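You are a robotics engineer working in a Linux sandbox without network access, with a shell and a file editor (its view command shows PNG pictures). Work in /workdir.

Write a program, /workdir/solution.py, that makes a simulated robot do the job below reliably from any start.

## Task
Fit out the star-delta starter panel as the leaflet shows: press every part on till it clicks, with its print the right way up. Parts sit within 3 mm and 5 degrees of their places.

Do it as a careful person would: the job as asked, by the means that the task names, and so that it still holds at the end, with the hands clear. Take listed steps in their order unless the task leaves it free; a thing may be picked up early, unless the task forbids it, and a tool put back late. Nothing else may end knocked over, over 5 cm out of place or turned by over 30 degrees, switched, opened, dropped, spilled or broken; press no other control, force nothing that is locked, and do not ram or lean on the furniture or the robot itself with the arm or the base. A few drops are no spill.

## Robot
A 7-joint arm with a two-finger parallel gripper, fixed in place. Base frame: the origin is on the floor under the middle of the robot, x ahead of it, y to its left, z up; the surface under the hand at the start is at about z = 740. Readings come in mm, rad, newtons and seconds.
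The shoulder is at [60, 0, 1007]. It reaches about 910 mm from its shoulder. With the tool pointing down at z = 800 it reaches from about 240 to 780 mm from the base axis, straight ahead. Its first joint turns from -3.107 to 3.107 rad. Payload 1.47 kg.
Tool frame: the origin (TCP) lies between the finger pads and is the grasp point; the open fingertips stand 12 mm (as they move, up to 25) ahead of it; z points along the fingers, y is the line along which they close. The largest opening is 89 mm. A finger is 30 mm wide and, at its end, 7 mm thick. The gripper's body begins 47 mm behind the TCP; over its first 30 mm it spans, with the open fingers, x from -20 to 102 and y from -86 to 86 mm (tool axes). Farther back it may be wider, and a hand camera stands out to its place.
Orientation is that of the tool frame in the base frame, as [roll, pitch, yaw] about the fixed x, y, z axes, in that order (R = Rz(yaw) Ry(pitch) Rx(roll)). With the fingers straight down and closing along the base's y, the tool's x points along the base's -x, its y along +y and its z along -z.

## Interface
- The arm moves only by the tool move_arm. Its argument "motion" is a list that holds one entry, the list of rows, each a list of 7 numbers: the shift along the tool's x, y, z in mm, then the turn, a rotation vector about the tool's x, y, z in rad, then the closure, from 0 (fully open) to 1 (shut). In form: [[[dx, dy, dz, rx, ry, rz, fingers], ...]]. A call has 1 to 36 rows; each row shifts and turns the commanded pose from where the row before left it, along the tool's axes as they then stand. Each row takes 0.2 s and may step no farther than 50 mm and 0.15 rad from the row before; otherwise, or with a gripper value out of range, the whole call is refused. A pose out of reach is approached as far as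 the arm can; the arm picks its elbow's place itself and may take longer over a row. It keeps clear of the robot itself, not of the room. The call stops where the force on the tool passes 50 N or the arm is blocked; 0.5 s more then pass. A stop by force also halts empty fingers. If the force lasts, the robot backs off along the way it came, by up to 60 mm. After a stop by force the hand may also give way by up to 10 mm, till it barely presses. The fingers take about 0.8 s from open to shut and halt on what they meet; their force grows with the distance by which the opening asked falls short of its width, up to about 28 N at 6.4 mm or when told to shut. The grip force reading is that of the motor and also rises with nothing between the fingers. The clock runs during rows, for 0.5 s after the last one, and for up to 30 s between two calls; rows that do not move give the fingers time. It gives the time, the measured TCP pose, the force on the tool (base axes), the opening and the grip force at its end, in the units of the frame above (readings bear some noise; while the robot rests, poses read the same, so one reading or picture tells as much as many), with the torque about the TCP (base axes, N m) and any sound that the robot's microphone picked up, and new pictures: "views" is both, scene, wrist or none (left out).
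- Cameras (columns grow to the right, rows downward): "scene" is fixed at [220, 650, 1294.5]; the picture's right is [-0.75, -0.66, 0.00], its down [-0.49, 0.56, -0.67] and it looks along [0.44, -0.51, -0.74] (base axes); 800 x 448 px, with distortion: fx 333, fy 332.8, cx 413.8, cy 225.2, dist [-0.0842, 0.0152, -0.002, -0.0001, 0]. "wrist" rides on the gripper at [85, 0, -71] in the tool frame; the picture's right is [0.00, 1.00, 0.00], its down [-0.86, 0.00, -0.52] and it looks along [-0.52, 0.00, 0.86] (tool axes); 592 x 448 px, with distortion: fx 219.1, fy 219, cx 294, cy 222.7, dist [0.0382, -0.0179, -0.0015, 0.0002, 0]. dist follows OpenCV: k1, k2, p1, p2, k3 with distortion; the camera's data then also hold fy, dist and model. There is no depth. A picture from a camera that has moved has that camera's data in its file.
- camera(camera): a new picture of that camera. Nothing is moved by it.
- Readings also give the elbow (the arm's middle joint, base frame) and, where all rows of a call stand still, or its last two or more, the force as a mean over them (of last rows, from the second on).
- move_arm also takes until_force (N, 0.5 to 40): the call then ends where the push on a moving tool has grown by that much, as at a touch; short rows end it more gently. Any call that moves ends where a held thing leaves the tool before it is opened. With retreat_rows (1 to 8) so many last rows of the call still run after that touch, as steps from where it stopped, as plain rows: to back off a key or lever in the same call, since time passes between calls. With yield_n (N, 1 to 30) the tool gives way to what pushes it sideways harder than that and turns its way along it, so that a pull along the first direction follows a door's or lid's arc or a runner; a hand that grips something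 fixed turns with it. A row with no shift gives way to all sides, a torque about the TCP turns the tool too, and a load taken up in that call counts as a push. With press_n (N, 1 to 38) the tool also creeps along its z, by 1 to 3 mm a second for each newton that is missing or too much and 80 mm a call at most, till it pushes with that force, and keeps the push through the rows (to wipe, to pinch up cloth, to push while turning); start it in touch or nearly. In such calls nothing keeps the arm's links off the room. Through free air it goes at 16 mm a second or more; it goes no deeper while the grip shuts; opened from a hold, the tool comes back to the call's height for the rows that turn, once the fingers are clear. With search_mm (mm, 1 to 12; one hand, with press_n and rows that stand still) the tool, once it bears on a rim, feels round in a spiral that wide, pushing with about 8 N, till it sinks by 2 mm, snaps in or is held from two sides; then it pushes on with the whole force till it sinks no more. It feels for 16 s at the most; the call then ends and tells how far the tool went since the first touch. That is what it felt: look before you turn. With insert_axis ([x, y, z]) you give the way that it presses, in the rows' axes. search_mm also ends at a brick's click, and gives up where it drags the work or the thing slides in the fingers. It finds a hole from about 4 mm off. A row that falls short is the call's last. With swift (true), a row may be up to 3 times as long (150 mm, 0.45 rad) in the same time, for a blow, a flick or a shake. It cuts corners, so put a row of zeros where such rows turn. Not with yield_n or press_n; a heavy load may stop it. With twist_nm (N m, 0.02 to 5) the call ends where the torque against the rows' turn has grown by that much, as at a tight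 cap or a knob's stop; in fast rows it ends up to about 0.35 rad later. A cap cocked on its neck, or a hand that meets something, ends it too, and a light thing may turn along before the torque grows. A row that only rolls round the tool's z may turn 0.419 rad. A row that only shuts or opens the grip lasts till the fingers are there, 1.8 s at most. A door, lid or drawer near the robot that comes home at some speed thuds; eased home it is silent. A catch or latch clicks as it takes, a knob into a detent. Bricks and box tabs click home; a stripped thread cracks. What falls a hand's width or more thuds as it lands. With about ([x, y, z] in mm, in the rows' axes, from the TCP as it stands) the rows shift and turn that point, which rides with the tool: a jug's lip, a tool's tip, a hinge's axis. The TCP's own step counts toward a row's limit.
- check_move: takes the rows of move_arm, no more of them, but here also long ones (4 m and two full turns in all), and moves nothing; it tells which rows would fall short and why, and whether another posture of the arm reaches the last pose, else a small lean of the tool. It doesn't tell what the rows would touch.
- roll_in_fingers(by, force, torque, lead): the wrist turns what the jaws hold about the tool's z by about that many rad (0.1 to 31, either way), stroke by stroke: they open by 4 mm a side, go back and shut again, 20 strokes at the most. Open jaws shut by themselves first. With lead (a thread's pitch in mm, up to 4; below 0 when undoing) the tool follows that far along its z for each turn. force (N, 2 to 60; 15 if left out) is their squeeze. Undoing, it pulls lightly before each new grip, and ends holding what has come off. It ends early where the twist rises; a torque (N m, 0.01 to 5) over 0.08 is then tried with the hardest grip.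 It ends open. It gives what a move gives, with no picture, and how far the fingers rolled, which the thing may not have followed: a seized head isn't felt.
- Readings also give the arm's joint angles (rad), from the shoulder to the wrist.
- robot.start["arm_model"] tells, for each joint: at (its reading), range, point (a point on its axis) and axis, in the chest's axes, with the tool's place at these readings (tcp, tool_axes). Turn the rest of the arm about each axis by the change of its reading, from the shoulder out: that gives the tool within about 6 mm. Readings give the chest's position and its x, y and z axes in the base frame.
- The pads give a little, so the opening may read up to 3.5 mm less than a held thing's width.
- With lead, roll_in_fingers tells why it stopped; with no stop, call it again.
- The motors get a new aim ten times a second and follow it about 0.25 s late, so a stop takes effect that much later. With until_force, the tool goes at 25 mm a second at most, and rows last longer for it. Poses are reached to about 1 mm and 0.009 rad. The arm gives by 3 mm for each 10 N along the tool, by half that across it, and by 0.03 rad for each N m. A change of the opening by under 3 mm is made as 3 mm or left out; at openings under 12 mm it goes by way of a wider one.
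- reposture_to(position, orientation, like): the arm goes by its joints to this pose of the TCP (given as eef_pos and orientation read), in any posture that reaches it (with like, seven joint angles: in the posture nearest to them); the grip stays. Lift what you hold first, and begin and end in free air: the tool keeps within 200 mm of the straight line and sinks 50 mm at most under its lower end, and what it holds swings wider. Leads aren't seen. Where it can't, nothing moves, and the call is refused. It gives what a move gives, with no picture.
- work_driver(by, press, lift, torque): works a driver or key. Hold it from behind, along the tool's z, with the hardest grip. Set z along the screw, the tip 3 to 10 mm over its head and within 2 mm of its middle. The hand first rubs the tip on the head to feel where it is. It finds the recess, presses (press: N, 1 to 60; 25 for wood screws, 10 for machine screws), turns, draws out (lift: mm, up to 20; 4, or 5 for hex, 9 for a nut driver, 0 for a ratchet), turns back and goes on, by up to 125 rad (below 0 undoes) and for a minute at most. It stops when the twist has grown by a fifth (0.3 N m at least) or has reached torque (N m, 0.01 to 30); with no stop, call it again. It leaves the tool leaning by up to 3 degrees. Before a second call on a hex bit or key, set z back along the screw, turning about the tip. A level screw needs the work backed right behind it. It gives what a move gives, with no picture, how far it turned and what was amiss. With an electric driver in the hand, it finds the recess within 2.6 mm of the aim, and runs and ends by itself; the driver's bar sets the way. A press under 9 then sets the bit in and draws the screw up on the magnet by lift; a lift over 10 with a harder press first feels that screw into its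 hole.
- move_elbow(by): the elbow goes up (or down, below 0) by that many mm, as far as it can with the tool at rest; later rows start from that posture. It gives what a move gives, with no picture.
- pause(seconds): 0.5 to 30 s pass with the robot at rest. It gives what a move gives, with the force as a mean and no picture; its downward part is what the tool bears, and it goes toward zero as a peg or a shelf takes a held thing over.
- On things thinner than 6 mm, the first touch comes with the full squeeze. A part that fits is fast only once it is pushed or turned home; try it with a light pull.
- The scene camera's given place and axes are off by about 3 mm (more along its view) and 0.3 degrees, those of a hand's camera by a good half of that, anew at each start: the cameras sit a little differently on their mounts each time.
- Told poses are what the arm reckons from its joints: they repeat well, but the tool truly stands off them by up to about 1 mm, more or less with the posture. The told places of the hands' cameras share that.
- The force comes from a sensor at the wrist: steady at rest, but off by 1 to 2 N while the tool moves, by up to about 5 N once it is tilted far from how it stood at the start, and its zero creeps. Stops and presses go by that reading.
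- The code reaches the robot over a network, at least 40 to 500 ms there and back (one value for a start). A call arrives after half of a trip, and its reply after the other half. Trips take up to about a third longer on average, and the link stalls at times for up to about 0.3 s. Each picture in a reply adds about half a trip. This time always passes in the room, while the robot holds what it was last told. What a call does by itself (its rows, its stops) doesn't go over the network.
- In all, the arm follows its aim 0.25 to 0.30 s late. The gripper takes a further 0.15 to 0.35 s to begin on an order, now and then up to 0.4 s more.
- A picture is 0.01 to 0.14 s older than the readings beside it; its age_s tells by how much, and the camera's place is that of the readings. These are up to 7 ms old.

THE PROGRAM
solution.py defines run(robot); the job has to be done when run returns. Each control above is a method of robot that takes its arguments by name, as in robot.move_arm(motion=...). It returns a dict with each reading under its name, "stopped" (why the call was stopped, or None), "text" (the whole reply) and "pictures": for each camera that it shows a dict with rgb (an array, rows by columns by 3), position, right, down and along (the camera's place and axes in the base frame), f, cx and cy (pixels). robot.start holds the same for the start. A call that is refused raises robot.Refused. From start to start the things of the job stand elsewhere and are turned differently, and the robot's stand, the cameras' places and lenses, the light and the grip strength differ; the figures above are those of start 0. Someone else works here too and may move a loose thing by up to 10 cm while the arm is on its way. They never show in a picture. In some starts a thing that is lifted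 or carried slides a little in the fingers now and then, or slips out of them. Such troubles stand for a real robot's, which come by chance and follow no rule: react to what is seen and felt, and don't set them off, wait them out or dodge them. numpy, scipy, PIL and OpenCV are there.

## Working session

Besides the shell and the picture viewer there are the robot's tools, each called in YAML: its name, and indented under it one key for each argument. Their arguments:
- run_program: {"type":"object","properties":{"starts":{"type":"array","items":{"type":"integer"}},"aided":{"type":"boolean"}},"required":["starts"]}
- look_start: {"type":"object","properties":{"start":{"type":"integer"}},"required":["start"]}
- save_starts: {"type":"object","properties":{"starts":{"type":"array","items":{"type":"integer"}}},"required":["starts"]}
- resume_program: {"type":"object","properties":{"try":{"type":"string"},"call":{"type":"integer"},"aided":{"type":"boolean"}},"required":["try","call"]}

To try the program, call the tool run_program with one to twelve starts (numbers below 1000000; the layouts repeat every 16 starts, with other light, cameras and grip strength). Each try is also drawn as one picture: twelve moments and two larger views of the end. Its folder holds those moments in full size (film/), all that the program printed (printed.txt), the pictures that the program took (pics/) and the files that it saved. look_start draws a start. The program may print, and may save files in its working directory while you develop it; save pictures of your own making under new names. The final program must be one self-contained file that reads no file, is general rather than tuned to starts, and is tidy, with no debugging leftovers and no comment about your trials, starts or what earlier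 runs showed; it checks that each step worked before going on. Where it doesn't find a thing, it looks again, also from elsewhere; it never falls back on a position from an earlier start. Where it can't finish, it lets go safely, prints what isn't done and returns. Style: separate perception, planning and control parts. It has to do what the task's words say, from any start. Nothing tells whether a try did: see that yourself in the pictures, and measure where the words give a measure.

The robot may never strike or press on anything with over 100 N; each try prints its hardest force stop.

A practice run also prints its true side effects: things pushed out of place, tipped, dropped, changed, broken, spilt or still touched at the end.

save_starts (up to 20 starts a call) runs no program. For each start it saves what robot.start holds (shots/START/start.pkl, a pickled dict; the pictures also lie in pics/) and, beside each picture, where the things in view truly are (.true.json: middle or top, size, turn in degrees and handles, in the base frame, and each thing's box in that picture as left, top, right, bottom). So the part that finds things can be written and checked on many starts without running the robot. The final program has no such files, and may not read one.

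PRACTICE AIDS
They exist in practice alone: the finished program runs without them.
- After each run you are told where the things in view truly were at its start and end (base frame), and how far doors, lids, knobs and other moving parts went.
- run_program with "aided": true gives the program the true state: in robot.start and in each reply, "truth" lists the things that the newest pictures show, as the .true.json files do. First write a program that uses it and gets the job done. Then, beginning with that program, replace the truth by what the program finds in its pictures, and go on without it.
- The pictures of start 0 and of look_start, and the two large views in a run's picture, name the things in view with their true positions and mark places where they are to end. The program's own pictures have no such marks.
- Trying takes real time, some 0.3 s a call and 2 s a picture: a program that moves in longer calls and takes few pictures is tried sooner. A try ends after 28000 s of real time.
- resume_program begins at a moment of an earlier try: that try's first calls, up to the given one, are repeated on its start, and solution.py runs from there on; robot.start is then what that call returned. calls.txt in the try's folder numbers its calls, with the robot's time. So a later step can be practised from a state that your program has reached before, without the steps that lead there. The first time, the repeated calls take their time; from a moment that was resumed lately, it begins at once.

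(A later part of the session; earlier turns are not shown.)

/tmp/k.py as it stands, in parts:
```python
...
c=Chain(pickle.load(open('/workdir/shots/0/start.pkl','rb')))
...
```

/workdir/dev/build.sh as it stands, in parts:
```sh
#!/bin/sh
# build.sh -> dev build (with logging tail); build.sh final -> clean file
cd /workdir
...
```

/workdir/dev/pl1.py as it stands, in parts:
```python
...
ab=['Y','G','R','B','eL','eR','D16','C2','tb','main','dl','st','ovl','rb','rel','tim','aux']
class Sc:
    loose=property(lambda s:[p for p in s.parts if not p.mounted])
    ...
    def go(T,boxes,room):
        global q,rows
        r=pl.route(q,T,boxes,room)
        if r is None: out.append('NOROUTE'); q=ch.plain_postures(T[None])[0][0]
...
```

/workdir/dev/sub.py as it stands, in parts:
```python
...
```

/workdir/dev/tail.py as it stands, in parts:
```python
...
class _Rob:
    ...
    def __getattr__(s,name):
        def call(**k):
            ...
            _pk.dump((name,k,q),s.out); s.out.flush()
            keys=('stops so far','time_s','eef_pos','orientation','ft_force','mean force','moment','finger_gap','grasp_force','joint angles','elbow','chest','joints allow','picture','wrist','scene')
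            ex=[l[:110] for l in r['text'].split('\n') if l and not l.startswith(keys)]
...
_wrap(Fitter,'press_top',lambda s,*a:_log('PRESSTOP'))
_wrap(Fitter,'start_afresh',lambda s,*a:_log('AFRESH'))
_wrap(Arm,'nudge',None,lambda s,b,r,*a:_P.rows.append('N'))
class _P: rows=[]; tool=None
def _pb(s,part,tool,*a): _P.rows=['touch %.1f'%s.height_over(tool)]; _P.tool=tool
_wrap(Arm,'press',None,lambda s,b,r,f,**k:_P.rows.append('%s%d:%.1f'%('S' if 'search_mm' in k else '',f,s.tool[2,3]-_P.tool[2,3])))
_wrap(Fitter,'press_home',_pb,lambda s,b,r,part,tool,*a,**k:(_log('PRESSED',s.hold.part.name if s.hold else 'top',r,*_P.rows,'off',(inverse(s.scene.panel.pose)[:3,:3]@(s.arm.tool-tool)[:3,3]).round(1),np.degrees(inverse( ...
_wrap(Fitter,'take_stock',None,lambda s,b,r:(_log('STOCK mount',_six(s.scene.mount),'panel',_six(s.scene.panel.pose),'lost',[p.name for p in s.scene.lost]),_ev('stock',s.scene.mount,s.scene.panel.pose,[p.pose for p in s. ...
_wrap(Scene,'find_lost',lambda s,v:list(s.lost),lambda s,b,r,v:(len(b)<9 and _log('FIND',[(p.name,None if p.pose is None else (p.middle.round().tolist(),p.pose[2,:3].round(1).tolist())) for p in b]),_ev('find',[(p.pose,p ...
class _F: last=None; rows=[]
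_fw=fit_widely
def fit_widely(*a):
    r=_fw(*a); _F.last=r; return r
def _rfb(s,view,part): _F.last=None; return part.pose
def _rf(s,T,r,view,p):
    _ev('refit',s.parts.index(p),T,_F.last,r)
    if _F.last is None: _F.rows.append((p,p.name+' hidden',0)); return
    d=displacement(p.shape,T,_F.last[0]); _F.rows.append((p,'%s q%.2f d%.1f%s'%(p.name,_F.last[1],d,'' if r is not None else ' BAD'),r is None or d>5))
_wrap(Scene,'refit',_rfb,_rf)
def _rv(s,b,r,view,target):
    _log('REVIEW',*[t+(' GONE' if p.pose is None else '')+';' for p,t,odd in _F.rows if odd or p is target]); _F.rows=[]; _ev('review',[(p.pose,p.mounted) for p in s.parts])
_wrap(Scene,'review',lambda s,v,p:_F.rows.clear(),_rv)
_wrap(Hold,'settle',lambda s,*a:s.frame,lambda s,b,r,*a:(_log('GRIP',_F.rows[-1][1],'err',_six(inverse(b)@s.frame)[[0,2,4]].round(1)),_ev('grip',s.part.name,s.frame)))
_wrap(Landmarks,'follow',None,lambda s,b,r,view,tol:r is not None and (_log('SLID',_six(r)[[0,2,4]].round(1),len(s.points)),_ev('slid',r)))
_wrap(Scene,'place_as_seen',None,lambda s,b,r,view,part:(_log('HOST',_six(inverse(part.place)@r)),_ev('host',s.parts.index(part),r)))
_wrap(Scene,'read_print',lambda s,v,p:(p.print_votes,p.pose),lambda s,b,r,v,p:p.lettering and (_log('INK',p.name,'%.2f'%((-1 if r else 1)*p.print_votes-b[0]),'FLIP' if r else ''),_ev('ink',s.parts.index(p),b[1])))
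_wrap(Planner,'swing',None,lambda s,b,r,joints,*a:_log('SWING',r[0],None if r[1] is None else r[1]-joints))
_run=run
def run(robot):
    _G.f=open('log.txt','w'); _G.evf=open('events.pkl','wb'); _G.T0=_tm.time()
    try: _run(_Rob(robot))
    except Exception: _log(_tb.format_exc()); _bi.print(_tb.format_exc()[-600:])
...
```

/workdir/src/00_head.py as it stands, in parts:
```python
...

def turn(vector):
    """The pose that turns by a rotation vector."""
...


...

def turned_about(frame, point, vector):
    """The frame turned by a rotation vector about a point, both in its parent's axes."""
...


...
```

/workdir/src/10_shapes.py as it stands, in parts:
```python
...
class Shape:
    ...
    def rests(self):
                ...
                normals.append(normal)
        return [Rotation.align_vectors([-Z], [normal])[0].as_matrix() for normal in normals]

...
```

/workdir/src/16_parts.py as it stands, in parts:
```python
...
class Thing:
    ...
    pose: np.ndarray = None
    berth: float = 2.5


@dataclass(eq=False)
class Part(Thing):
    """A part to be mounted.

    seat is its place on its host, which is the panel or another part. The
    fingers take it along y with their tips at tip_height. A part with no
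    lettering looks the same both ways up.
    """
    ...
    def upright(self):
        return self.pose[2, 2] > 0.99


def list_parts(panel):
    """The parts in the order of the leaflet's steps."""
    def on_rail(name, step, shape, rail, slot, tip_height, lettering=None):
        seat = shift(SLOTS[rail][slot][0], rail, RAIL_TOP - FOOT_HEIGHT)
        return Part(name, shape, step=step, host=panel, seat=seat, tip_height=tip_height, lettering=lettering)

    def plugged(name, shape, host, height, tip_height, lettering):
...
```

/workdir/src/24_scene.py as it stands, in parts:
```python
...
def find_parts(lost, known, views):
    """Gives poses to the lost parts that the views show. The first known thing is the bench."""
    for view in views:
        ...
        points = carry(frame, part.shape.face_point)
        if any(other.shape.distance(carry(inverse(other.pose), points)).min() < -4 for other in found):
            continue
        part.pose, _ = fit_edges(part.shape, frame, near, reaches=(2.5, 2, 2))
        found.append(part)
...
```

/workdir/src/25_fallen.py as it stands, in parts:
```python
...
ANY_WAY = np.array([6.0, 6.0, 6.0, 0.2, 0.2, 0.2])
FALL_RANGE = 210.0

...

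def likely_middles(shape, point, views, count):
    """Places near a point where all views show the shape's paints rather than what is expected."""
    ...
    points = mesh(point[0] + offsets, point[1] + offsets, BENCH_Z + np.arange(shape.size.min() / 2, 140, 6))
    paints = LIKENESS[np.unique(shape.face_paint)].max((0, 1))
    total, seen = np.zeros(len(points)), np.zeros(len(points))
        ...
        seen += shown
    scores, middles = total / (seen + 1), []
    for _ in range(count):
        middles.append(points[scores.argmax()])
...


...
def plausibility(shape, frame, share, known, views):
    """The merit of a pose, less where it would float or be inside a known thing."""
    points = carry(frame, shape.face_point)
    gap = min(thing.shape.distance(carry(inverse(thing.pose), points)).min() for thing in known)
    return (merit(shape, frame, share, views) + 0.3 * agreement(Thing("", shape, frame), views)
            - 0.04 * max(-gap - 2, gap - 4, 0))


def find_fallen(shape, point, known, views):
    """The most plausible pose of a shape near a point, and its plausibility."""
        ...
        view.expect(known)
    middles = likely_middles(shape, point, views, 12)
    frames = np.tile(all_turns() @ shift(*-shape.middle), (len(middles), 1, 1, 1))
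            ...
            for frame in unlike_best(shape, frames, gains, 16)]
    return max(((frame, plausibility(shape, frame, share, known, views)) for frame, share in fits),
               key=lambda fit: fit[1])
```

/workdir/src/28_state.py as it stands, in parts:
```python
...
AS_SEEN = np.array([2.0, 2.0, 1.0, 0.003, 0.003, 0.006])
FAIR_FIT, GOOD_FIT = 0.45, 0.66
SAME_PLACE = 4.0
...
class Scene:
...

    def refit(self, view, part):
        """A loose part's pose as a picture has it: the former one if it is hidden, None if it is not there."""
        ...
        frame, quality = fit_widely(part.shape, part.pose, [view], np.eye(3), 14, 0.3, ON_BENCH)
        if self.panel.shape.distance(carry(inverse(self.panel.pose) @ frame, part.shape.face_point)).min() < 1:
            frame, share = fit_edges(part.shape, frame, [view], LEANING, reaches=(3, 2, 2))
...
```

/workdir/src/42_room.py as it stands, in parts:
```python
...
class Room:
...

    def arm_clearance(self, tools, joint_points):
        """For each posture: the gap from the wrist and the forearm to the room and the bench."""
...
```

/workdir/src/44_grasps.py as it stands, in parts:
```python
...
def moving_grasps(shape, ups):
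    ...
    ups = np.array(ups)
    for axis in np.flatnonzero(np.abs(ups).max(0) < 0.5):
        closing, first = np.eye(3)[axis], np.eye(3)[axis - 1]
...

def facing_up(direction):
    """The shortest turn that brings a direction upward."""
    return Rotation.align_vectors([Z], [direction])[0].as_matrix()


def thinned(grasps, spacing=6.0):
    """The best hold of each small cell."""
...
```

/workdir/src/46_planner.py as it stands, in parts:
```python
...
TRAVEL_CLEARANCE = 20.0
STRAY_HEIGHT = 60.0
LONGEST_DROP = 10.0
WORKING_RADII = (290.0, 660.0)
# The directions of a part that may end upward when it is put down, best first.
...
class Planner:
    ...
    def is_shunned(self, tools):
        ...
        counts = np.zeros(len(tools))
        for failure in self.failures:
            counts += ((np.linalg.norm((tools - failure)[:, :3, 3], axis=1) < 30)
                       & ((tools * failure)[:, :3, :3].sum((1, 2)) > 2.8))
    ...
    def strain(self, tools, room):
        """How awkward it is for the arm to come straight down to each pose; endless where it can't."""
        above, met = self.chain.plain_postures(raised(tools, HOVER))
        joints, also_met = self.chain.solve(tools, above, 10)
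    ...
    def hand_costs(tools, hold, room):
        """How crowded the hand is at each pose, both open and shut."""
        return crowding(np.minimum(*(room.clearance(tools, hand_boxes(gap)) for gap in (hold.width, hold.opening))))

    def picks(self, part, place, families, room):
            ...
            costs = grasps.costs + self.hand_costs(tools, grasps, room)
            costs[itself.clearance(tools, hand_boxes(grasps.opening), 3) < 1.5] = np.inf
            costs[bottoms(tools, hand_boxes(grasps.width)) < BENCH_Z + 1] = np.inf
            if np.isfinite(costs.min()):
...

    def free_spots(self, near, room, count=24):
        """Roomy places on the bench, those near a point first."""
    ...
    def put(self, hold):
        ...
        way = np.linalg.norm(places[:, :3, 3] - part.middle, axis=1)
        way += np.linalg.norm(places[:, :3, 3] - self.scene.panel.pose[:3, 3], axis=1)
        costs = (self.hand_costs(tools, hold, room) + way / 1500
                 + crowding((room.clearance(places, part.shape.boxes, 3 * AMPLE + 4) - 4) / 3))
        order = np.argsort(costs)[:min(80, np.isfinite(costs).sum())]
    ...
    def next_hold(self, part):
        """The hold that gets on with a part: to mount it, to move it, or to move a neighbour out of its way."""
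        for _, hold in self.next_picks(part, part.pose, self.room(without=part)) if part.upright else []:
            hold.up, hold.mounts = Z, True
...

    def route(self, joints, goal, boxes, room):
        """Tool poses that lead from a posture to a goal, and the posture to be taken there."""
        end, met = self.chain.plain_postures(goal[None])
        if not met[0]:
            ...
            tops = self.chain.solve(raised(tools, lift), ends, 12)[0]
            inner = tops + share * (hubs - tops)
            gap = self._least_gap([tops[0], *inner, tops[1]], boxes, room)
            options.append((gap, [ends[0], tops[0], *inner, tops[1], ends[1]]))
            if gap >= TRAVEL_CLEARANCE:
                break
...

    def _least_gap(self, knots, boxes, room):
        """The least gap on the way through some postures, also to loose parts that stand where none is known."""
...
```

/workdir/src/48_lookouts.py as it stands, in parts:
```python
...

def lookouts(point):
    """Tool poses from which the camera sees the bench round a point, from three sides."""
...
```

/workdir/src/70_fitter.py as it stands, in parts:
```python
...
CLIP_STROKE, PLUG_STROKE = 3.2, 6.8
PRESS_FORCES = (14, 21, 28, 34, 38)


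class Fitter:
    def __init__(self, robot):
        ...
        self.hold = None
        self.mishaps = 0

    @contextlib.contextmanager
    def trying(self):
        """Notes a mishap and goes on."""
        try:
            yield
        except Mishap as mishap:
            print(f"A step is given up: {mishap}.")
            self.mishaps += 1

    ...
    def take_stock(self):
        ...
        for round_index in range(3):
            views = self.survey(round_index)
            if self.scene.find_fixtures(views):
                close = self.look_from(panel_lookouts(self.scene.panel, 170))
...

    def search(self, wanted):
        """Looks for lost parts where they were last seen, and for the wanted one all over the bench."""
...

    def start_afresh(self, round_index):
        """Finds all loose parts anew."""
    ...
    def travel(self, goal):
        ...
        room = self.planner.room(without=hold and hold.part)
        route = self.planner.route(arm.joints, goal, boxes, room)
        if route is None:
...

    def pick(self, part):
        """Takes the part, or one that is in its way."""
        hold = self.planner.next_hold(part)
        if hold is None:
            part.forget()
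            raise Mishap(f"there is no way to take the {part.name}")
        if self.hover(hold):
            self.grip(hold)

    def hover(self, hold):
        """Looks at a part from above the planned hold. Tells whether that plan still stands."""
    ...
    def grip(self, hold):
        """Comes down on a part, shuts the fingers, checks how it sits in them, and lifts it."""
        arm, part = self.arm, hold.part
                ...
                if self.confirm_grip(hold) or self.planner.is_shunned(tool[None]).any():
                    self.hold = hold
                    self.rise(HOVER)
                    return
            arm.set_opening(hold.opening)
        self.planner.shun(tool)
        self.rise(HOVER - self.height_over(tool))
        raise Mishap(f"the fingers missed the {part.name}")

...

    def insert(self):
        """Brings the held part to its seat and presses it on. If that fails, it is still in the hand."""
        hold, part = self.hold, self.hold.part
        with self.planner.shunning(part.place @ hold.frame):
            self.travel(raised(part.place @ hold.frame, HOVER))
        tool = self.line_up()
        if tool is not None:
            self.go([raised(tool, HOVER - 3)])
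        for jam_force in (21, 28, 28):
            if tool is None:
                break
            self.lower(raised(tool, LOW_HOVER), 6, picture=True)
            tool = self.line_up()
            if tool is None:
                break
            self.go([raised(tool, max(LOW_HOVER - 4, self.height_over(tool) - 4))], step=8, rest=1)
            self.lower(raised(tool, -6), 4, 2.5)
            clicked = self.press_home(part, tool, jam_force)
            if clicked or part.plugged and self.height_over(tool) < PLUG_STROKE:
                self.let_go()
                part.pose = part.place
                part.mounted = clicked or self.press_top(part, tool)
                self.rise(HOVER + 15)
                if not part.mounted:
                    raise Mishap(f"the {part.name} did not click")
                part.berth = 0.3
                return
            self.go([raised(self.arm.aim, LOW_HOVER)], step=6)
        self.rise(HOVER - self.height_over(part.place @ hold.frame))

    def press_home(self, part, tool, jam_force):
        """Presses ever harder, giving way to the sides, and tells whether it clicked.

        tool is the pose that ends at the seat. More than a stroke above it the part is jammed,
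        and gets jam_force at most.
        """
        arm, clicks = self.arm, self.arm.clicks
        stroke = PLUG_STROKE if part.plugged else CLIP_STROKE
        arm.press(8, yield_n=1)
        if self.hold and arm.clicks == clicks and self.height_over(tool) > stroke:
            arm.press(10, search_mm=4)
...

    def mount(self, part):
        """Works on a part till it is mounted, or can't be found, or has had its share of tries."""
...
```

```bash
cd /workdir && cat > /tmp/ed1.py <<'EOF'
exec(open('/workdir/dev/sub.py').read())
# geometry
sub('44','''def facing_up(direction):
    """The shortest turn that brings a direction upward."""
    return Rotation.align_vectors([Z], [direction])[0].as_matrix()


''','')
sub('00','''def turned_about(''','''def facing_up(direction):
    """The shortest turn that brings a direction upward."""
    return Rotation.align_vectors([Z], [direction])[0].as_matrix()


def turned_about(''')
sub('00','''def turn(vector):''','''def backed(tools, height):
    """Tool poses so much higher, on the way that keeps the open fingers beside what lies between them."""
    closing = tools[..., :3, 1]
    way = Z - closing[..., 2:] * closing
    out = tools.copy()
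    out[..., :3, 3] += height * way / way[..., 2:]
    return out


def turn(vector):''')
sub('10','return [Rotation.align_vectors([-Z], [normal])[0].as_matrix() for normal in normals]','return [facing_up(-normal) for normal in normals]')
# parts
sub('16','''    berth: float = 2.5

''','''    berth: float = 2.5

    def distance(self, points):
        return self.shape.distance(carry(inverse(self.pose), points))

    def spans(self, points):
        """Whether points lie over or under it."""
        return (np.abs(carry(inverse(self.pose), points)[..., :2]) < self.shape.most[:2]).all(-1)

''')
sub('16','''        return self.pose[2, 2] > 0.99
''','''        return self.pose[2, 2] > 0.99

    @property
    def in_seat(self):
        """Whether it stands in its seat, the right way round, clicked or not."""
        error = inverse(self.place) @ self.pose
        aligned = error[0, 0] if self.lettering else abs(error[0, 0])
        return np.hypot(*error[:2, 3]) < 3 and error[2, 3] < (9 if self.plugged else 4.5) and aligned > 0.996
''')
# bench finder
sub('24','''        if any(other.shape.distance(carry(inverse(other.pose), points)).min() < -4 for other in found):
            continue
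''','''        if known[1].spans(carry(frame, part.shape.middle)) or any(other.distance(points).min() < -4 for other in found):
            continue
''')
sub('24','''"""Gives poses to the lost parts that the views show. The first known thing is the bench."""''','''"""Gives poses to the lost parts that rest on the bench. The first known things are the bench and the panel."""''')
# fallen
sub('25','FALL_RANGE = 210.0','FALL_RANGE = 290.0')
sub('25','''def likely_middles(shape, point, views, count):''','''def gaps_to(things, points):
    return np.min([thing.distance(points) for thing in things], 0)


def likely_middles(shape, point, known, views, count):''')
sub('25','''    paints = LIKENESS''','''    points = points[known[0].spans(points)]
    paints = LIKENESS''')
sub('25','''    scores, middles = total / (seen + 1), []
''','''    best = np.argsort(-total / (seen + 1))[:8000]
    points, scores, middles = points[best], (total / (seen + 1))[best], []
    gaps = gaps_to(known, points)
    scores[(gaps < 0.35 * shape.size.min()) | (gaps > shape.radius)] = -np.inf
''')
sub('25','''    points = carry(frame, shape.face_point)
    gap = min(thing.shape.distance(carry(inverse(thing.pose), points)).min() for thing in known)
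''','''    gap = gaps_to(known, carry(frame, shape.face_point)).min()
''')
sub('25','''def find_fallen(''','''def levelled(shape, frame):
    """The nearest pose in which the shape rests on the bench."""
    ups = [rest[2] * signs for rest in shape.rests for signs in ((1, 1, 1), (-1, -1, 1))]
    up = frame[:3, :3] @ max(ups, key=lambda up: up @ frame[2, :3])
    return resting(shape, facing_up(up) @ frame[:3, :3], carry(frame, shape.middle))


def find_fallen(''')
sub('25','likely_middles(shape, point, views, 12)','likely_middles(shape, point, known, views, 12)')
sub('25','''    return max(((frame, plausibility(shape, frame, share, known, views)) for frame, share in fits),
               key=lambda fit: fit[1])
''','''    frame, score = max(((frame, plausibility(shape, frame, share, known, views)) for frame, share in fits),
                       key=lambda fit: fit[1])
    level, share = fit_edges(shape, levelled(shape, frame), views)
    return max((frame, score), (level, plausibility(shape, level, share, known, views) + 0.06), key=lambda fit: fit[1])
''')
# scene
sub('28','''FAIR_FIT, GOOD_FIT = 0.45, 0.66''','''FAIR_FIT, GOOD_FIT, PLAUSIBLE = 0.45, 0.66, 0.72''')
sub('28','''    def refit(self''','''    def find_near(self, point, views):
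        """Forgets the parts that have left their places round a point, and finds lost ones that lie there."""
        for part in self.loose:
            if np.linalg.norm(part.middle - point) < FALL_RANGE:
                for view in views:
                    view.expect(self.background(without=part))
                showing = [view for view in views if shown_share(part.shape, part.pose, view) > 0.6]
                if showing and np.mean([likeness(part.shape, part.pose, view) for view in showing]) < 0.45:
                    part.forget()
        while self.lost:
            kinds = {part.shape: part for part in reversed(self.lost)}
            fits = [(*find_fallen(shape, point, self.background(), views), part) for shape, part in kinds.items()]
            frame, score, part = max(fits, key=lambda fit: fit[1])
            if score < PLAUSIBLE:
                break
            part.pose = frame
        self.find_lost(views)

    def odd_places(self, views):
        """Where lost parts may lie that don't rest on the bench."""
        for view in views:
            view.expect(self.background())
        return [self.panel.pose[:3, 3], *odd_spots(self.bench, views)[:3]]

    def refit(self''')
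sub('28','''        if self.panel.shape.distance(carry(inverse(self.panel.pose) @ frame, part.shape.face_point)).min() < 1:''',
'''        if self.panel.distance(carry(frame, part.shape.face_point)).min() < 1:''')
# lookouts
s=open('/workdir/src/48_lookouts.py').read()
i=s.index('def lookouts(')
s=s[:i]+'''def lookouts(point, round_index):
    """Tool poses from which the camera sees the bench round a point, from four sides. Each round differs."""
    twist, height = ((0, 200), (0.35, 170), (-0.35, 230))[round_index % 3]
    bearing, radius = bearing_of(point), max(radius_of(point), 300)
    middle = np.array([SHOULDER[0] + radius * np.cos(bearing), radius * np.sin(bearing), BENCH_Z + height])
    return [pointing_down(middle, bearing + twist + side) @ shift(x=40) for side in (-2.3, -0.8, 0.8, 2.3)]
'''
open('/workdir/src/48_lookouts.py','w').write(s)
# grasps
sub('44','np.abs(ups).max(0) < 0.5','np.abs(ups).max(0) < 0.62')
# planner
sub('46','''STRAY_HEIGHT = 60.0
''','''STRAY_HEIGHT = 60.0
EDGE_MARGIN = 110.0
''')
sub('46','self.chain.plain_postures(raised(tools, HOVER))','self.chain.plain_postures(backed(tools, HOVER))')
sub('46','to come straight down to each pose','to come down to each pose')
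sub('46','''        """How crowded the hand is at each pose, both open and shut."""
        return crowding(np.minimum(*(room.clearance(tools, hand_boxes(gap)) for gap in (hold.width, hold.opening))))
''','''        """How crowded the hand is at each pose, both open and shut, and on a slanting way to it."""
        gaps = np.minimum(*(room.clearance(tools, hand_boxes(gap)) for gap in (hold.width, hold.opening)))
        return crowding(np.minimum(gaps, room.clearance_above(tools, hand_boxes(hold.opening))))
''')
sub('42','''    def arm_clearance(''','''    def clearance_above(self, tools, boxes):
        """For each tool pose: the hand's gap to the room on the way down to it, where that way slants."""
        gaps, slanting = np.full(len(tools), AMPLE), np.abs(tools[:, 2, 1]) > 0.05
        for height in (12, 25, 45) if slanting.any() else ():
            gaps[slanting] = np.minimum(gaps[slanting], self.clearance(backed(tools[slanting], height), boxes))
        return gaps

    def arm_clearance(''')
sub('46','''            costs[itself.clearance(tools, hand_boxes(grasps.opening), 3) < 1.5] = np.inf
''','''            for height in (0, 12, 28) if np.abs(place[2, :3]).max() < 0.99 else (0,):
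                costs[itself.clearance(backed(tools, height), hand_boxes(grasps.opening), 3) < 1.5] = np.inf
''')
sub('46','''        for failure in self.failures:
            merit -=''','''        merit -= 0.6 * np.maximum(EDGE_MARGIN - self.inset(points), 0)
        for failure in self.failures:
            merit -=''')
sub('46','''    def free_spots(''','''    def inset(self, points):
        """How far points lie inside the bench's edge."""
        bench = self.scene.bench
        return (bench.shape.most - np.abs(carry(inverse(bench.pose), points)))[:, :2].min(1)

    def free_spots(''')
sub('46','''        way += np.linalg.norm(places[:, :3, 3] - self.scene.panel.pose[:3, 3], axis=1)
''','''        way += np.linalg.norm(places[:, :3, 3] - self.scene.panel.pose[:3, 3], axis=1)
        way += 6 * np.maximum(EDGE_MARGIN - self.inset(places[:, :3, 3]), 0)
''')
sub('46','''        """The hold that gets on with a part: to mount it, to move it, or to move a neighbour out of its way."""
''','''        """The hold that gets on with a part: to mount it, to move it, or to move another out of its way."""
        for other in self.scene.loose:
            if other is not part and self.scene.panel.spans(other.middle) and not other.in_seat:
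                hold = self.hold_to_move(other, self.scene.panel.pose[:3, 3])
                if hold is not None:
                    return hold
''')
sub('46','''    def route(self, joints, goal, boxes, room):
        """Tool poses that lead from a posture to a goal, and the posture to be taken there."""
''','''    def vantage(self, tool):
        """A pose to look from: this one, or one so far toward the robot that it is free and within reach."""
        room, bearing = self.room(), bearing_of(tool[:3, 3])
        tools = np.array([shift(-way * np.cos(bearing), -way * np.sin(bearing)) @ tool for way in range(0, 400, 40)])
        joints, able = self.chain.plain_postures(tools)
        places, points, _ = self.chain.place(joints)
        able &= np.linalg.norm(points[:, 5] - SHOULDER, axis=1) < LONGEST_STRETCH - 15
        able &= np.minimum(room.clearance(tools, hand_boxes(FULL_OPENING), 30), room.arm_clearance(places, points)) > 25
        return tools[able.argmax()] if able.any() else None

    def route(self, joints, goal, boxes, room, carrying):
        """Tool poses that lead from a posture to a goal, and the posture to be taken there."""
''')
sub('46','''            inner = tops + share * (hubs - tops)
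            gap = self._least_gap([tops[0], *inner, tops[1]], boxes, room)
            options.append((gap, [ends[0], tops[0], *inner, tops[1], ends[1]]))
''','''            knots = [tops[0], *(tops + share * (hubs - tops)), tops[1]]
            knots = self._over_bench(knots) if carrying else knots
            gap = self._least_gap(knots, boxes, room)
            options.append((gap, [ends[0], *knots, ends[1]]))
''')
sub('46','''    def _least_gap(''','''    def _over_bench(self, knots):
        """Postures along the knots, shifted to keep the tool well inside the bench's edge."""
        bench, postures = self.scene.bench, self._postures(knots, 2)
        tools = self.chain.place(postures)[0]
        points = carry(inverse(bench.pose), tools[:, :3, 3])
        limits = np.maximum(bench.shape.most[:2] - EDGE_MARGIN, np.abs(points[[0, -1], :2]).max(0))
        points[:, :2] = np.clip(points[:, :2], -limits, limits)
        tools[:, :3, 3] = carry(bench.pose, points)
        return self.chain.solve(tools, postures, 8)[0]

    def _least_gap(''')
EOF
python /tmp/ed1.py && grep -n "raised(" src/70_fitter.py | head -50
```

```text
104:                if arm.swing(raised(goal, lift), joints) or arrived:
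112:            self.go([raised(self.arm.aim, height)], step=30)
159:            self.travel(raised(planned, HOVER))
177:        arm.move([raised(tool, HOVER - 10)])
222:            self.travel(raised(planned, HOVER))
228:            self.go([raised(tool, HOVER - 10)])
229:            if self.lower(raised(tool, 10), 5) > 3 and not insist:
232:        self.lower(raised(tool, -12), 2.5, 1.5)
245:                self.lower(raised(self.arm.aim, BENCH_Z - self.arm.aim[2, 3]), 4)
265:            self.travel(raised(part.place @ hold.frame, HOVER))
268:            self.go([raised(tool, HOVER - 3)])
272:            self.lower(raised(tool, LOW_HOVER), 6, picture=True)
276:            self.go([raised(tool, max(LOW_HOVER - 4, self.height_over(tool) - 4))], step=8, rest=1)
277:            self.lower(raised(tool, -6), 4, 2.5)
288:            self.go([raised(self.arm.aim, LOW_HOVER)], step=6)
329:        self.go([raised(tool, 12)], rest=5)
330:        self.lower(raised(tool, -3), 4, 2.5)
```

```bash
cd /workdir && cat > /tmp/ed2.py <<'EOF'
exec(open('/workdir/dev/sub.py').read())
sub('00','height * way / way[..., 2:]','height * way / np.maximum(way[..., 2:], 0.5)')
sub('70','''PRESS_FORCES = (14, 21, 28, 34, 38)
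''','''BLOCKED_HEIGHT = 12.0
PRESS_FORCES = (14, 21, 28, 34, 38)
''')
sub('70','''        self.mishaps = 0

    @contextlib.contextmanager
    def trying(self):
        """Notes a mishap and goes on."""
        try:
            yield
        except Mishap as mishap:
''','''        self.mishaps = 0
        self.rounds = itertools.count()

    @contextlib.contextmanager
    def trying(self):
        """Notes a mishap, or a computation that came to nothing, and goes on."""
        try:
            yield
        except (Mishap, ValueError, IndexError) as mishap:
''')
s=open('/workdir/src/70_fitter.py').read()
i,j=s.index('    def search('),s.index('    def start_afresh(')
s=s[:i]+'''    def look_round(self, point):
        """Looks at a place from all sides, for parts that have come to lie there or have been knocked away."""
        self.arm.opening = FULL_OPENING
        tools = [self.planner.vantage(tool) for tool in lookouts(point, next(self.rounds))]
        views = self.look_from([tool for tool in tools if tool is not None][::1 if self.arm.joints[6] > 0 else -1])
        if views:
            self.scene.find_near(point, views)

    def search(self, wanted):
        """Looks for lost parts where they were last seen, and for the wanted one all over the bench."""
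        for part in self.scene.lost:
            if part.pose is None and part.last_seen is not None:
                point, part.last_seen = part.last_seen, None
                self.look_round(point)
        for round_index in (1, 2, 0):
            if wanted.pose is None:
                self.arm.opening = FULL_OPENING
                views = self.survey(round_index)
                self.scene.find_lost(views)
                for point in self.scene.odd_places(views):
                    if wanted.pose is None:
                        self.look_round(point)

'''+s[j:]
i,j=s.index('    def pick('),s.index('    def hover(')
s=s[:i]+'''    def pick(self, part):
        """Grips the part, or one that is in its way."""
        hold = self.planner.next_hold(part)
        if hold is None:
            part.forget()
            raise Mishap(f"there is no way to take the {part.name}")
        if self.hover(hold):
            self.grip(hold)

'''+s[j:]
i,j=s.index('    def insert('),s.index('    def press_home(')
s=s[:i]+'''    def insert(self):
        """Brings the held part to its seat and presses it on. If that fails, it is still in the hand."""
        hold, part = self.hold, self.hold.part
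        with self.planner.shunning(part.place @ hold.frame):
            self.travel(raised(part.place @ hold.frame, HOVER))
        tool = self.line_up()
        if tool is not None:
            self.go([raised(tool, HOVER - 3)])
        for jam_force in (21, 28, 28):
            if tool is None:
                break
            self.lower(raised(tool, LOW_HOVER), 6, picture=True)
            tool = self.line_up()
            if tool is None:
                break
            self.arm.clicks = 0
            if self.height_over(tool) < LOW_HOVER + 5:
                self.go([raised(tool, max(LOW_HOVER - 4, self.height_over(tool) - 4))], step=8, rest=1)
            if self.fasten(tool, jam_force):
                return
            self.go([raised(self.arm.aim, LOW_HOVER)], step=6)
        self.rise(HOVER - self.height_over(part.place @ hold.frame))

    def fasten(self, tool, jam_force):
        """Lowers the held part into its seat and presses it home. Tells whether it did, and then lets go.

        tool is the pose that ends at the seat. A part that fell into its seat may have clicked already.
        """
        part, heard = self.hold.part, self.arm.clicks > 0
        if self.lower(raised(tool, -6), 4, 2.5) > BLOCKED_HEIGHT:
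            self.rise(HOVER - self.height_over(tool))
            for other in self.scene.lost:
                other.last_seen = part.place[:3, 3]
            raise Mishap(f"something lies on the seat of the {part.name}")
        clicked = self.press_home(part, tool, jam_force) or heard and self.height_over(tool) < CLIP_STROKE
        if not clicked and not (part.plugged and self.height_over(tool) < PLUG_STROKE):
            return False
        self.let_go()
        part.pose = part.place
        part.mounted = clicked or self.press_top(part, tool)
        self.arm.clicks = 0
        self.rise(HOVER + 15)
        if not part.mounted:
            part.forget()
            raise Mishap(f"the {part.name} did not click")
        part.berth = 0.3
        return True

'''+s[j:]
i=s.index('    def mount(')
s=s[:i]+'''    def advance(self, part):
        """Takes one part up: to mount it, or to put it down where it serves the given part better."""
        self.pick(part)
        hold = self.hold
        if hold is None or hold.mounts and part.in_seat and self.fasten(self.arm.tool @ self.to_seat(), 21):
            return
        self.rise(HOVER)
        if hold.mounts:
            self.insert()

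    def mount(self, part):
        """Works on a part till it is mounted, or can't be found, or has had its share of tries."""
        self.mishaps = 0
        for _ in range(MOVES_PER_PART):
            if part.mounted:
                break
            with self.trying():
                if self.mishaps >= 4:
                    self.mishaps = 0
                    self.start_afresh()
                self.search(part)
                if part.pose is None:
                    break
                self.advance(part)
            self.free_hand()

    def fetch_cornered_parts(self):
        """Moves the parts that the hand could not get at once the panel is full."""
        for part in self.scene.parts:
            for _ in range(3):
                with self.trying():
                    self.search(part)
                    if part.pose is None or not self.planner.would_be_cut_off(part):
                        break
                    hold = self.planner.hold_to_move(part, part.middle)
                    if hold and self.hover(hold):
                        self.grip(hold)
                        self.rise(HOVER)
                self.free_hand()

    def fit_out(self):
        """Does the job step by step, as far as it can, and gives what is left undone."""
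        if not self.take_stock():
            return ["the panel was not found"]
        self.fetch_cornered_parts()
        for _, step in itertools.groupby(self.scene.parts, lambda part: part.step):
            parts = list(step)
            for part in parts + parts:
                self.mount(part)
            if not all(part.mounted for part in parts):
                break
        self.arm.opening = FULL_OPENING
        faults = self.scene.faults(self.look_from(panel_lookouts(self.scene.panel, 230)))
        return [f"the {part.name} {faults.get(part, 'is not mounted')}"
                for part in self.scene.parts if part in faults or not part.mounted]


def run(robot):
    undone = Fitter(robot).fit_out()
    print(f"Not done: {'; '.join(undone)}." if undone else "All parts are mounted.")
'''
open('/workdir/src/70_fitter.py','w').write(s)
sub('70','''    def start_afresh(self, round_index):''','''    def start_afresh(self):''')
sub('70','''        views = self.survey(round_index)
        for part in self.scene.loose:''','''        views = self.survey(next(self.rounds))
        for part in self.scene.loose:''')
sub('70','route(arm.joints, goal, boxes, room)','route(arm.joints, goal, boxes, room, hold is not None)')
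sub('70','self.travel(raised(planned, HOVER))\n        view = self.look()','self.travel(backed(planned, HOVER))\n        view = self.look()')
sub('70','arm.move([raised(tool, HOVER - 10)])','arm.move([backed(tool, HOVER - 10)])')
sub('70','''                    self.hold = hold
                    self.rise(HOVER)
                    return
''','''                    self.hold = hold
                    return
''')
sub('70','''        self.planner.shun(tool)
        self.rise(HOVER - self.height_over(tool))
''','''        self.planner.shun(tool)
        arm.move([backed(tool, HOVER)], step=30)
''')
sub('70','"""Comes down on a part, shuts the fingers, checks how it sits in them, and lifts it."""','"""Comes down on a part, shuts the fingers, and checks how it sits in them."""')
EOF
python /tmp/ed2.py; sed -n '/def grip/,/def inspect_hold/p' src/70_fitter.py
```

```text
    def grip(self, hold):
        """Comes down on a part, shuts the fingers, and checks how it sits in them."""
        arm, part = self.arm, hold.part
        tool = part.pose @ hold.frame
        arm.move([backed(tool, HOVER - 10)])
        if self.lower(tool, 8) < 2.5:
            arm.set_opening(0, picture=True)
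            if abs(arm.gap - hold.width) < (3 if hold.square else 0.3 * hold.width):
                if self.confirm_grip(hold) or self.planner.is_shunned(tool[None]).any():
                    self.hold = hold
                    return
            arm.set_opening(hold.opening)
        self.planner.shun(tool)
        arm.move([backed(tool, HOVER)], step=30)
        raise Mishap(f"the fingers missed the {part.name}")

    def confirm_grip(self, hold):
        """Notes how the part sits in the shut fingers. Tells whether the picture shows it there."""
        view, part = self.look(), hold.part
        frame = self.scene.refit(view, part)
        if frame is not None and displacement(part.shape, part.pose, frame) > SAME_PLACE:
            part.pose = frame
        hold.settle(view.tool, self.arm.gap)
        part.pose = view.tool @ inverse(hold.frame)
        hold.landmarks = Landmarks(view, part, self.scene.obstacles(without=part))
        return frame is not None

    def inspect_hold(self):
```

```bash
cd /workdir && cat > /tmp/ed3.py <<'EOF'
exec(open('/workdir/dev/sub.py').read())
sub('70','self.fasten(self.arm.tool @ self.to_seat(), 21)','self.fasten(part.place @ hold.frame, 21)')
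sub('16','''        aligned = error[0, 0] if self.lettering else abs(error[0, 0])
        return np.hypot(*error[:2, 3]) < 3 and error[2, 3] < (9 if self.plugged else 4.5) and aligned > 0.996
''','''        return np.hypot(*error[:2, 3]) < 3 and error[2, 3] < (9 if self.plugged else 4.5) and error[0, 0] > 0.996
''')
sub('28','''            part.pose = frame
        self.find_lost(views)''','''            part.pose = frame if part.lettering or frame[:3, 0] @ part.place[:3, 0] > 0 else frame @ HALF_TURN
        self.find_lost(views)''')
EOF
python /tmp/ed3.py; cat runs/01[12]*/log.txt | grep PRESSED | sed 's/.*PRESSED //' | awk '{for(i=1;i<=NF;i++) if($i=="touch") print $(i+1)}' | sort -n | awk '{printf "%s ",$1}' | fold -w 200 | tail -3; echo; grep -h "PRESSED.*False" runs/01[12]*/log.txt | cut -c1-190
```

```text
1.8 1.8 1.8 1.8 1.9 1.9 1.9 1.9 1.9 1.9 1.9 1.9 1.9 1.9 1.9 1.9 1.9 1.9 1.9 2.0 2.0 2.0 2.0 2.0 2.0 2.0 2.0 2.0 2.0 2.0 2.0 2.0 2.0 2.1 2.1 2.1 2.1 2.1 2.1 2.1 2.1 2.1 2.1 2.1 2.1 2.2 2.2 2.2 2.2 2.2 
2.2 2.2 2.2 2.3 2.3 2.3 2.3 2.4 2.4 2.4 2.6 2.8 3.3 3.4 3.7 3.7 3.8 3.8 3.8 3.8 3.9 3.9 3.9 4.0 4.1 4.1 4.1 4.1 4.3 4.3 4.4 4.4 4.5 4.6 4.7 4.7 4.8 4.8 4.8 4.9 5.0 5.2 5.5 6.2 6.6 6.7 6.8 6.8 7.1 7.1 
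7.1 7.4 7.4 7.4 7.5 7.5 7.6 7.6 7.6 7.7 7.7 7.7 7.8 7.8 7.8 7.9 7.9 7.9 8.0 8.1 8.2 8.2 8.3 68.6 69.0 69.7 81.1 81.3 81.4 81.8 81.8 82.0 
#484 1166s PRESSED plug-in relay False touch 7.6 8:6.1 S10:6.8 14:5.1 21:3.4 off [-1.4 -1.   4.7] [ 1.1 -1.2 -0.3]
#519 1210s PRESSED plug-in relay False touch 6.7 8:5.7 S10:6.1 14:5.1 21:3.4 off [-2.1 -3.1  3.8] [ 3.2 -2.6  0.1]
#719 1740s PRESSED delta contactor False touch 82.0 8:82.0 S10:80.3 N 14:80.5 21:80.1 off [-0.2 -3.  80.5] [-0.6 -0.2  0.4]
#731 1772s PRESSED delta contactor False touch 81.4 8:81.6 S10:80.3 14:80.1 21:79.7 N 28:79.3 off [-0.9  1.6 79.9] [-0.4 -0.2  0.6]
#743 1805s PRESSED delta contactor False touch 81.3 8:81.0 S10:79.9 14:79.5 N 21:79.4 28:79.4 off [-0.5  0.4 80. ] [-0.1 -0.2 -0. ]
#767 1862s PRESSED delta contactor False touch 81.8 8:81.8 S10:80.3 14:80.3 21:80.1 off [-1.1  2.1 80.6] [ 0.  -0.1 -0.3]
#778 1894s PRESSED delta contactor False touch 81.8 8:81.7 S10:80.6 14:80.0 21:80.0 28:79.4 off [-2.  -0.8 80.6] [ 0.  -0.3 -1. ]
#790 1927s PRESSED delta contactor False touch 81.1 8:81.0 S10:80.0 14:79.4 N 21:79.4 28:79.2 off [-0.7 -1.4 80.7] [-0.7 -0.2 -0.5]
#786 2016s PRESSED delta contactor False touch 69.7 8:69.2 S10:68.3 N 14:68.5 N 21:68.5 off [-3.  -1.5 68.7] [ 0.2 -0.3 -1.3]
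#798 2051s PRESSED delta contactor False touch 69.0 8:68.6 S10:68.1 N 14:68.4 21:68.3 28:68.3 off [-2.  -4.9 68.5] [ 0.1 -0.1  0.2]
#810 2085s PRESSED delta contactor False touch 68.6 8:68.3 S10:68.1 N 14:68.2 21:68.1 28:68.1 off [-1.7 -5.1 68.3] [-0.1  0.2 -2.1]
```

```bash
cd /workdir && sed -i 's/r=pl.route(q,T,boxes,room)/r=pl.route(q,T,boxes,room,len(boxes)>len(hand_boxes(50)))/; s/^class Sc:/class Sc:/' dev/pl1.py
(timeout 560 python dev/pl1.py 0 2 3 5 7 8 14 15 > /tmp/pl_a.txt 2>&1 &) ; timeout 500 python dev/k7.py; sleep 100; cat /tmp/pl_a.txt | cut -c1-260
```

```text
012_start7 [413, 414, 417] main contactor 1.03 [413. 167. 786.] [-0.98  0.02 -0.19] 2.4s
012_start13 [502, 503, 506] delta contactor 0.91 [355. 102. 788.] [-0.    0.01  1.  ] 3.1s
012_start13 [230, 231, 234] left end stop 1.00 [546. 111. 746.] [ 1.  0. -0.] 2.3s
012_start6 [385, 386, 387] delta contactor 1.15 [ 574. -288.  762.] [1. 0. 0.] 2.8s
012_start6 [385, 386, 387] overload relay 1.01 [ 672. -288.  762.] [1. 0. 0.] 2.7s
012_start10 [261, 262, 263] right end stop 1.11 [628. 164. 753.] [ 0.97 -0.23  0.07] 2.2s
012_start6 [695, 696, 697] auxiliary block 0.85 [303. 340. 760.] [-0. -1. -0.] 2.7s
0 8 s 32 moves 1161 rows [aux y40 30>60] B:[y58 0>0][y58 30>60] eR:[y36 20>20][y36 40>50]
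2 11 s 37 moves 1344 rows  R:[y58 10>10][y58 40>50] B:[y58 10>10][y40 40>50] eL:[y52 0>0][y36 60>30] eR:[y52 0>0][y36 40>50]
3 12 s 37 moves 1318 rows  G:[y58 40>40][y58 40>50] eL:[y52 0>0][y36 40>50] eR:[y36 0>0][y36 40>50] D16:[y80 10>10][y80 30>60] st:[y75 10>10][y75 40>50] rel:[y22 10>10][y22 40>50]
5 5 s 32 moves 1159 rows  eL:[y36 20>20][y36 40>50] eR:[y52 0>0][y36 40>50]
7 10 s 35 moves 1360 rows  R:[y58 0>0][y40 40>50] eR:[y52 0>0][y36 40>50] D16:[z69 40>40][y80 30>60] main:[y75 20>20][y75 40>50]
8 10 s 37 moves 1304 rows  G:[z48 20>20][y40 40>50] R:[y58 20>20][y40 50>40] eL:[y52 0>0][y36 40>50] dl:[y75 0>0][y75 40>50] st:[y75 0>0][y75 40>50] ovl:[z64 50>50][y70 40>50]
14 7 s 36 moves 1378 rows  G:[y58 0>0][y58 30>60] R:[y58 0>0][y58 30>60] eL:[y52 0>0][y36 40>50] st:[z80 20>20][y75 40>50] ovl:[y70 40>40][y70 40>50]
15 6 s 34 moves 1134 rows  Y:[y58 10>10][y58 50>40] G:[y58 20>20][y40 50>40] B:[z48 40>40][y58 40>50] ovl:[y70 0>0][y70 40>50]
```

```bash
cd /workdir && python - <<'EOF'
s=open('dev/tail.py').read()
s=s.replace("_wrap(Fitter,'start_afresh',lambda s,*a:_log('AFRESH'))","""_wrap(Fitter,'start_afresh',lambda s,*a:_log('AFRESH'))
_wrap(Fitter,'look_round',lambda s,p:_log('ROUND',p.round()))
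_wrap(Fitter,'survey',lambda s,r:_log('SURVEY',r))
_wrap(Fitter,'fasten',lambda s,*a:s.hold.part.in_seat and s.height_over(a[0])<10 and _log('INSEAT',s.arm.clicks))
_wrap(Part,'forget',lambda s:_log('FORGET',s.name))
_ff=find_fallen
def find_fallen(shape,point,known,views):
    T,q=_ff(shape,point,known,views); p=[p for p in _G.fit.scene.parts if p.shape is shape][0]; c=carry(T,shape.middle)
    _log('FALLEN',p.name,'%.2f'%q,c.round(),T[2,:3].round(2),'panel',carry(inverse(_G.fit.scene.panel.pose),c).round(),len(views)); _ev('fallen',_G.fit.scene.parts.index(p),T,q,point,len(views)); return T,q
def _init(s,*a): _G.fit=s
_wrap(Fitter,'__init__',_init)
_ins=Fitter.insert
class _D: on=False; done=set(); rng=None
def _insert(s):
    h=s.hold; p=h.part; r=_D.rng
    if _D.on and p not in _D.done:
        _D.done.add(p); u=r.random()
        if u<0.7:
            P=s.scene.panel.pose; low=u<0.1; T=p.place@h.frame
            if low: s.travel(raised(T,HOVER)); s.lower(raised(T,r.uniform(14,45)),6); way=np.zeros(3)
            else:
                T=shift(*(carry(P,np.r_[r.uniform(-150,150),r.uniform(-105,105),0])-p.place[:3,3])*(1,1,0))@T; T=raised(T,BENCH_Z+(135 if p.step>2 else 105)-p.place[2,3])
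                s.travel(T); a=r.uniform(0,6.3); way=r.uniform(0,50)*np.r_[np.cos(a),np.sin(a),0]
            _log('DROP',p.name,'low' if low else carry(inverse(P),T[:3,3]).round(),way.round())
            s.arm.opening=min(h.width+8,89); s.arm.move([shift(*way)@s.arm.aim],step=18,rest=2); s.arm.opening=0; s.arm.move([],rest=5); s.check_hold()
    return _ins(s)
Fitter.insert=_insert""")
s=s.replace("_G.T0=_tm.time()\n","_G.T0=_tm.time(); _D.on='truth' in robot.start; _D.rng=np.random.default_rng(int(_tm.time()*1e3)%99991)\n")
s=s.replace("keys=('stops so far',","keys=('truth','stops so far',")
open('dev/tail.py','w').write(s)
EOF
sh dev/build.sh; free -m | head -2; pkill -f mem.log
```

```text
2625 solution.py
               total        used        free      shared  buff/cache   available
Mem:            3984         339        3517          13         362        3645
```

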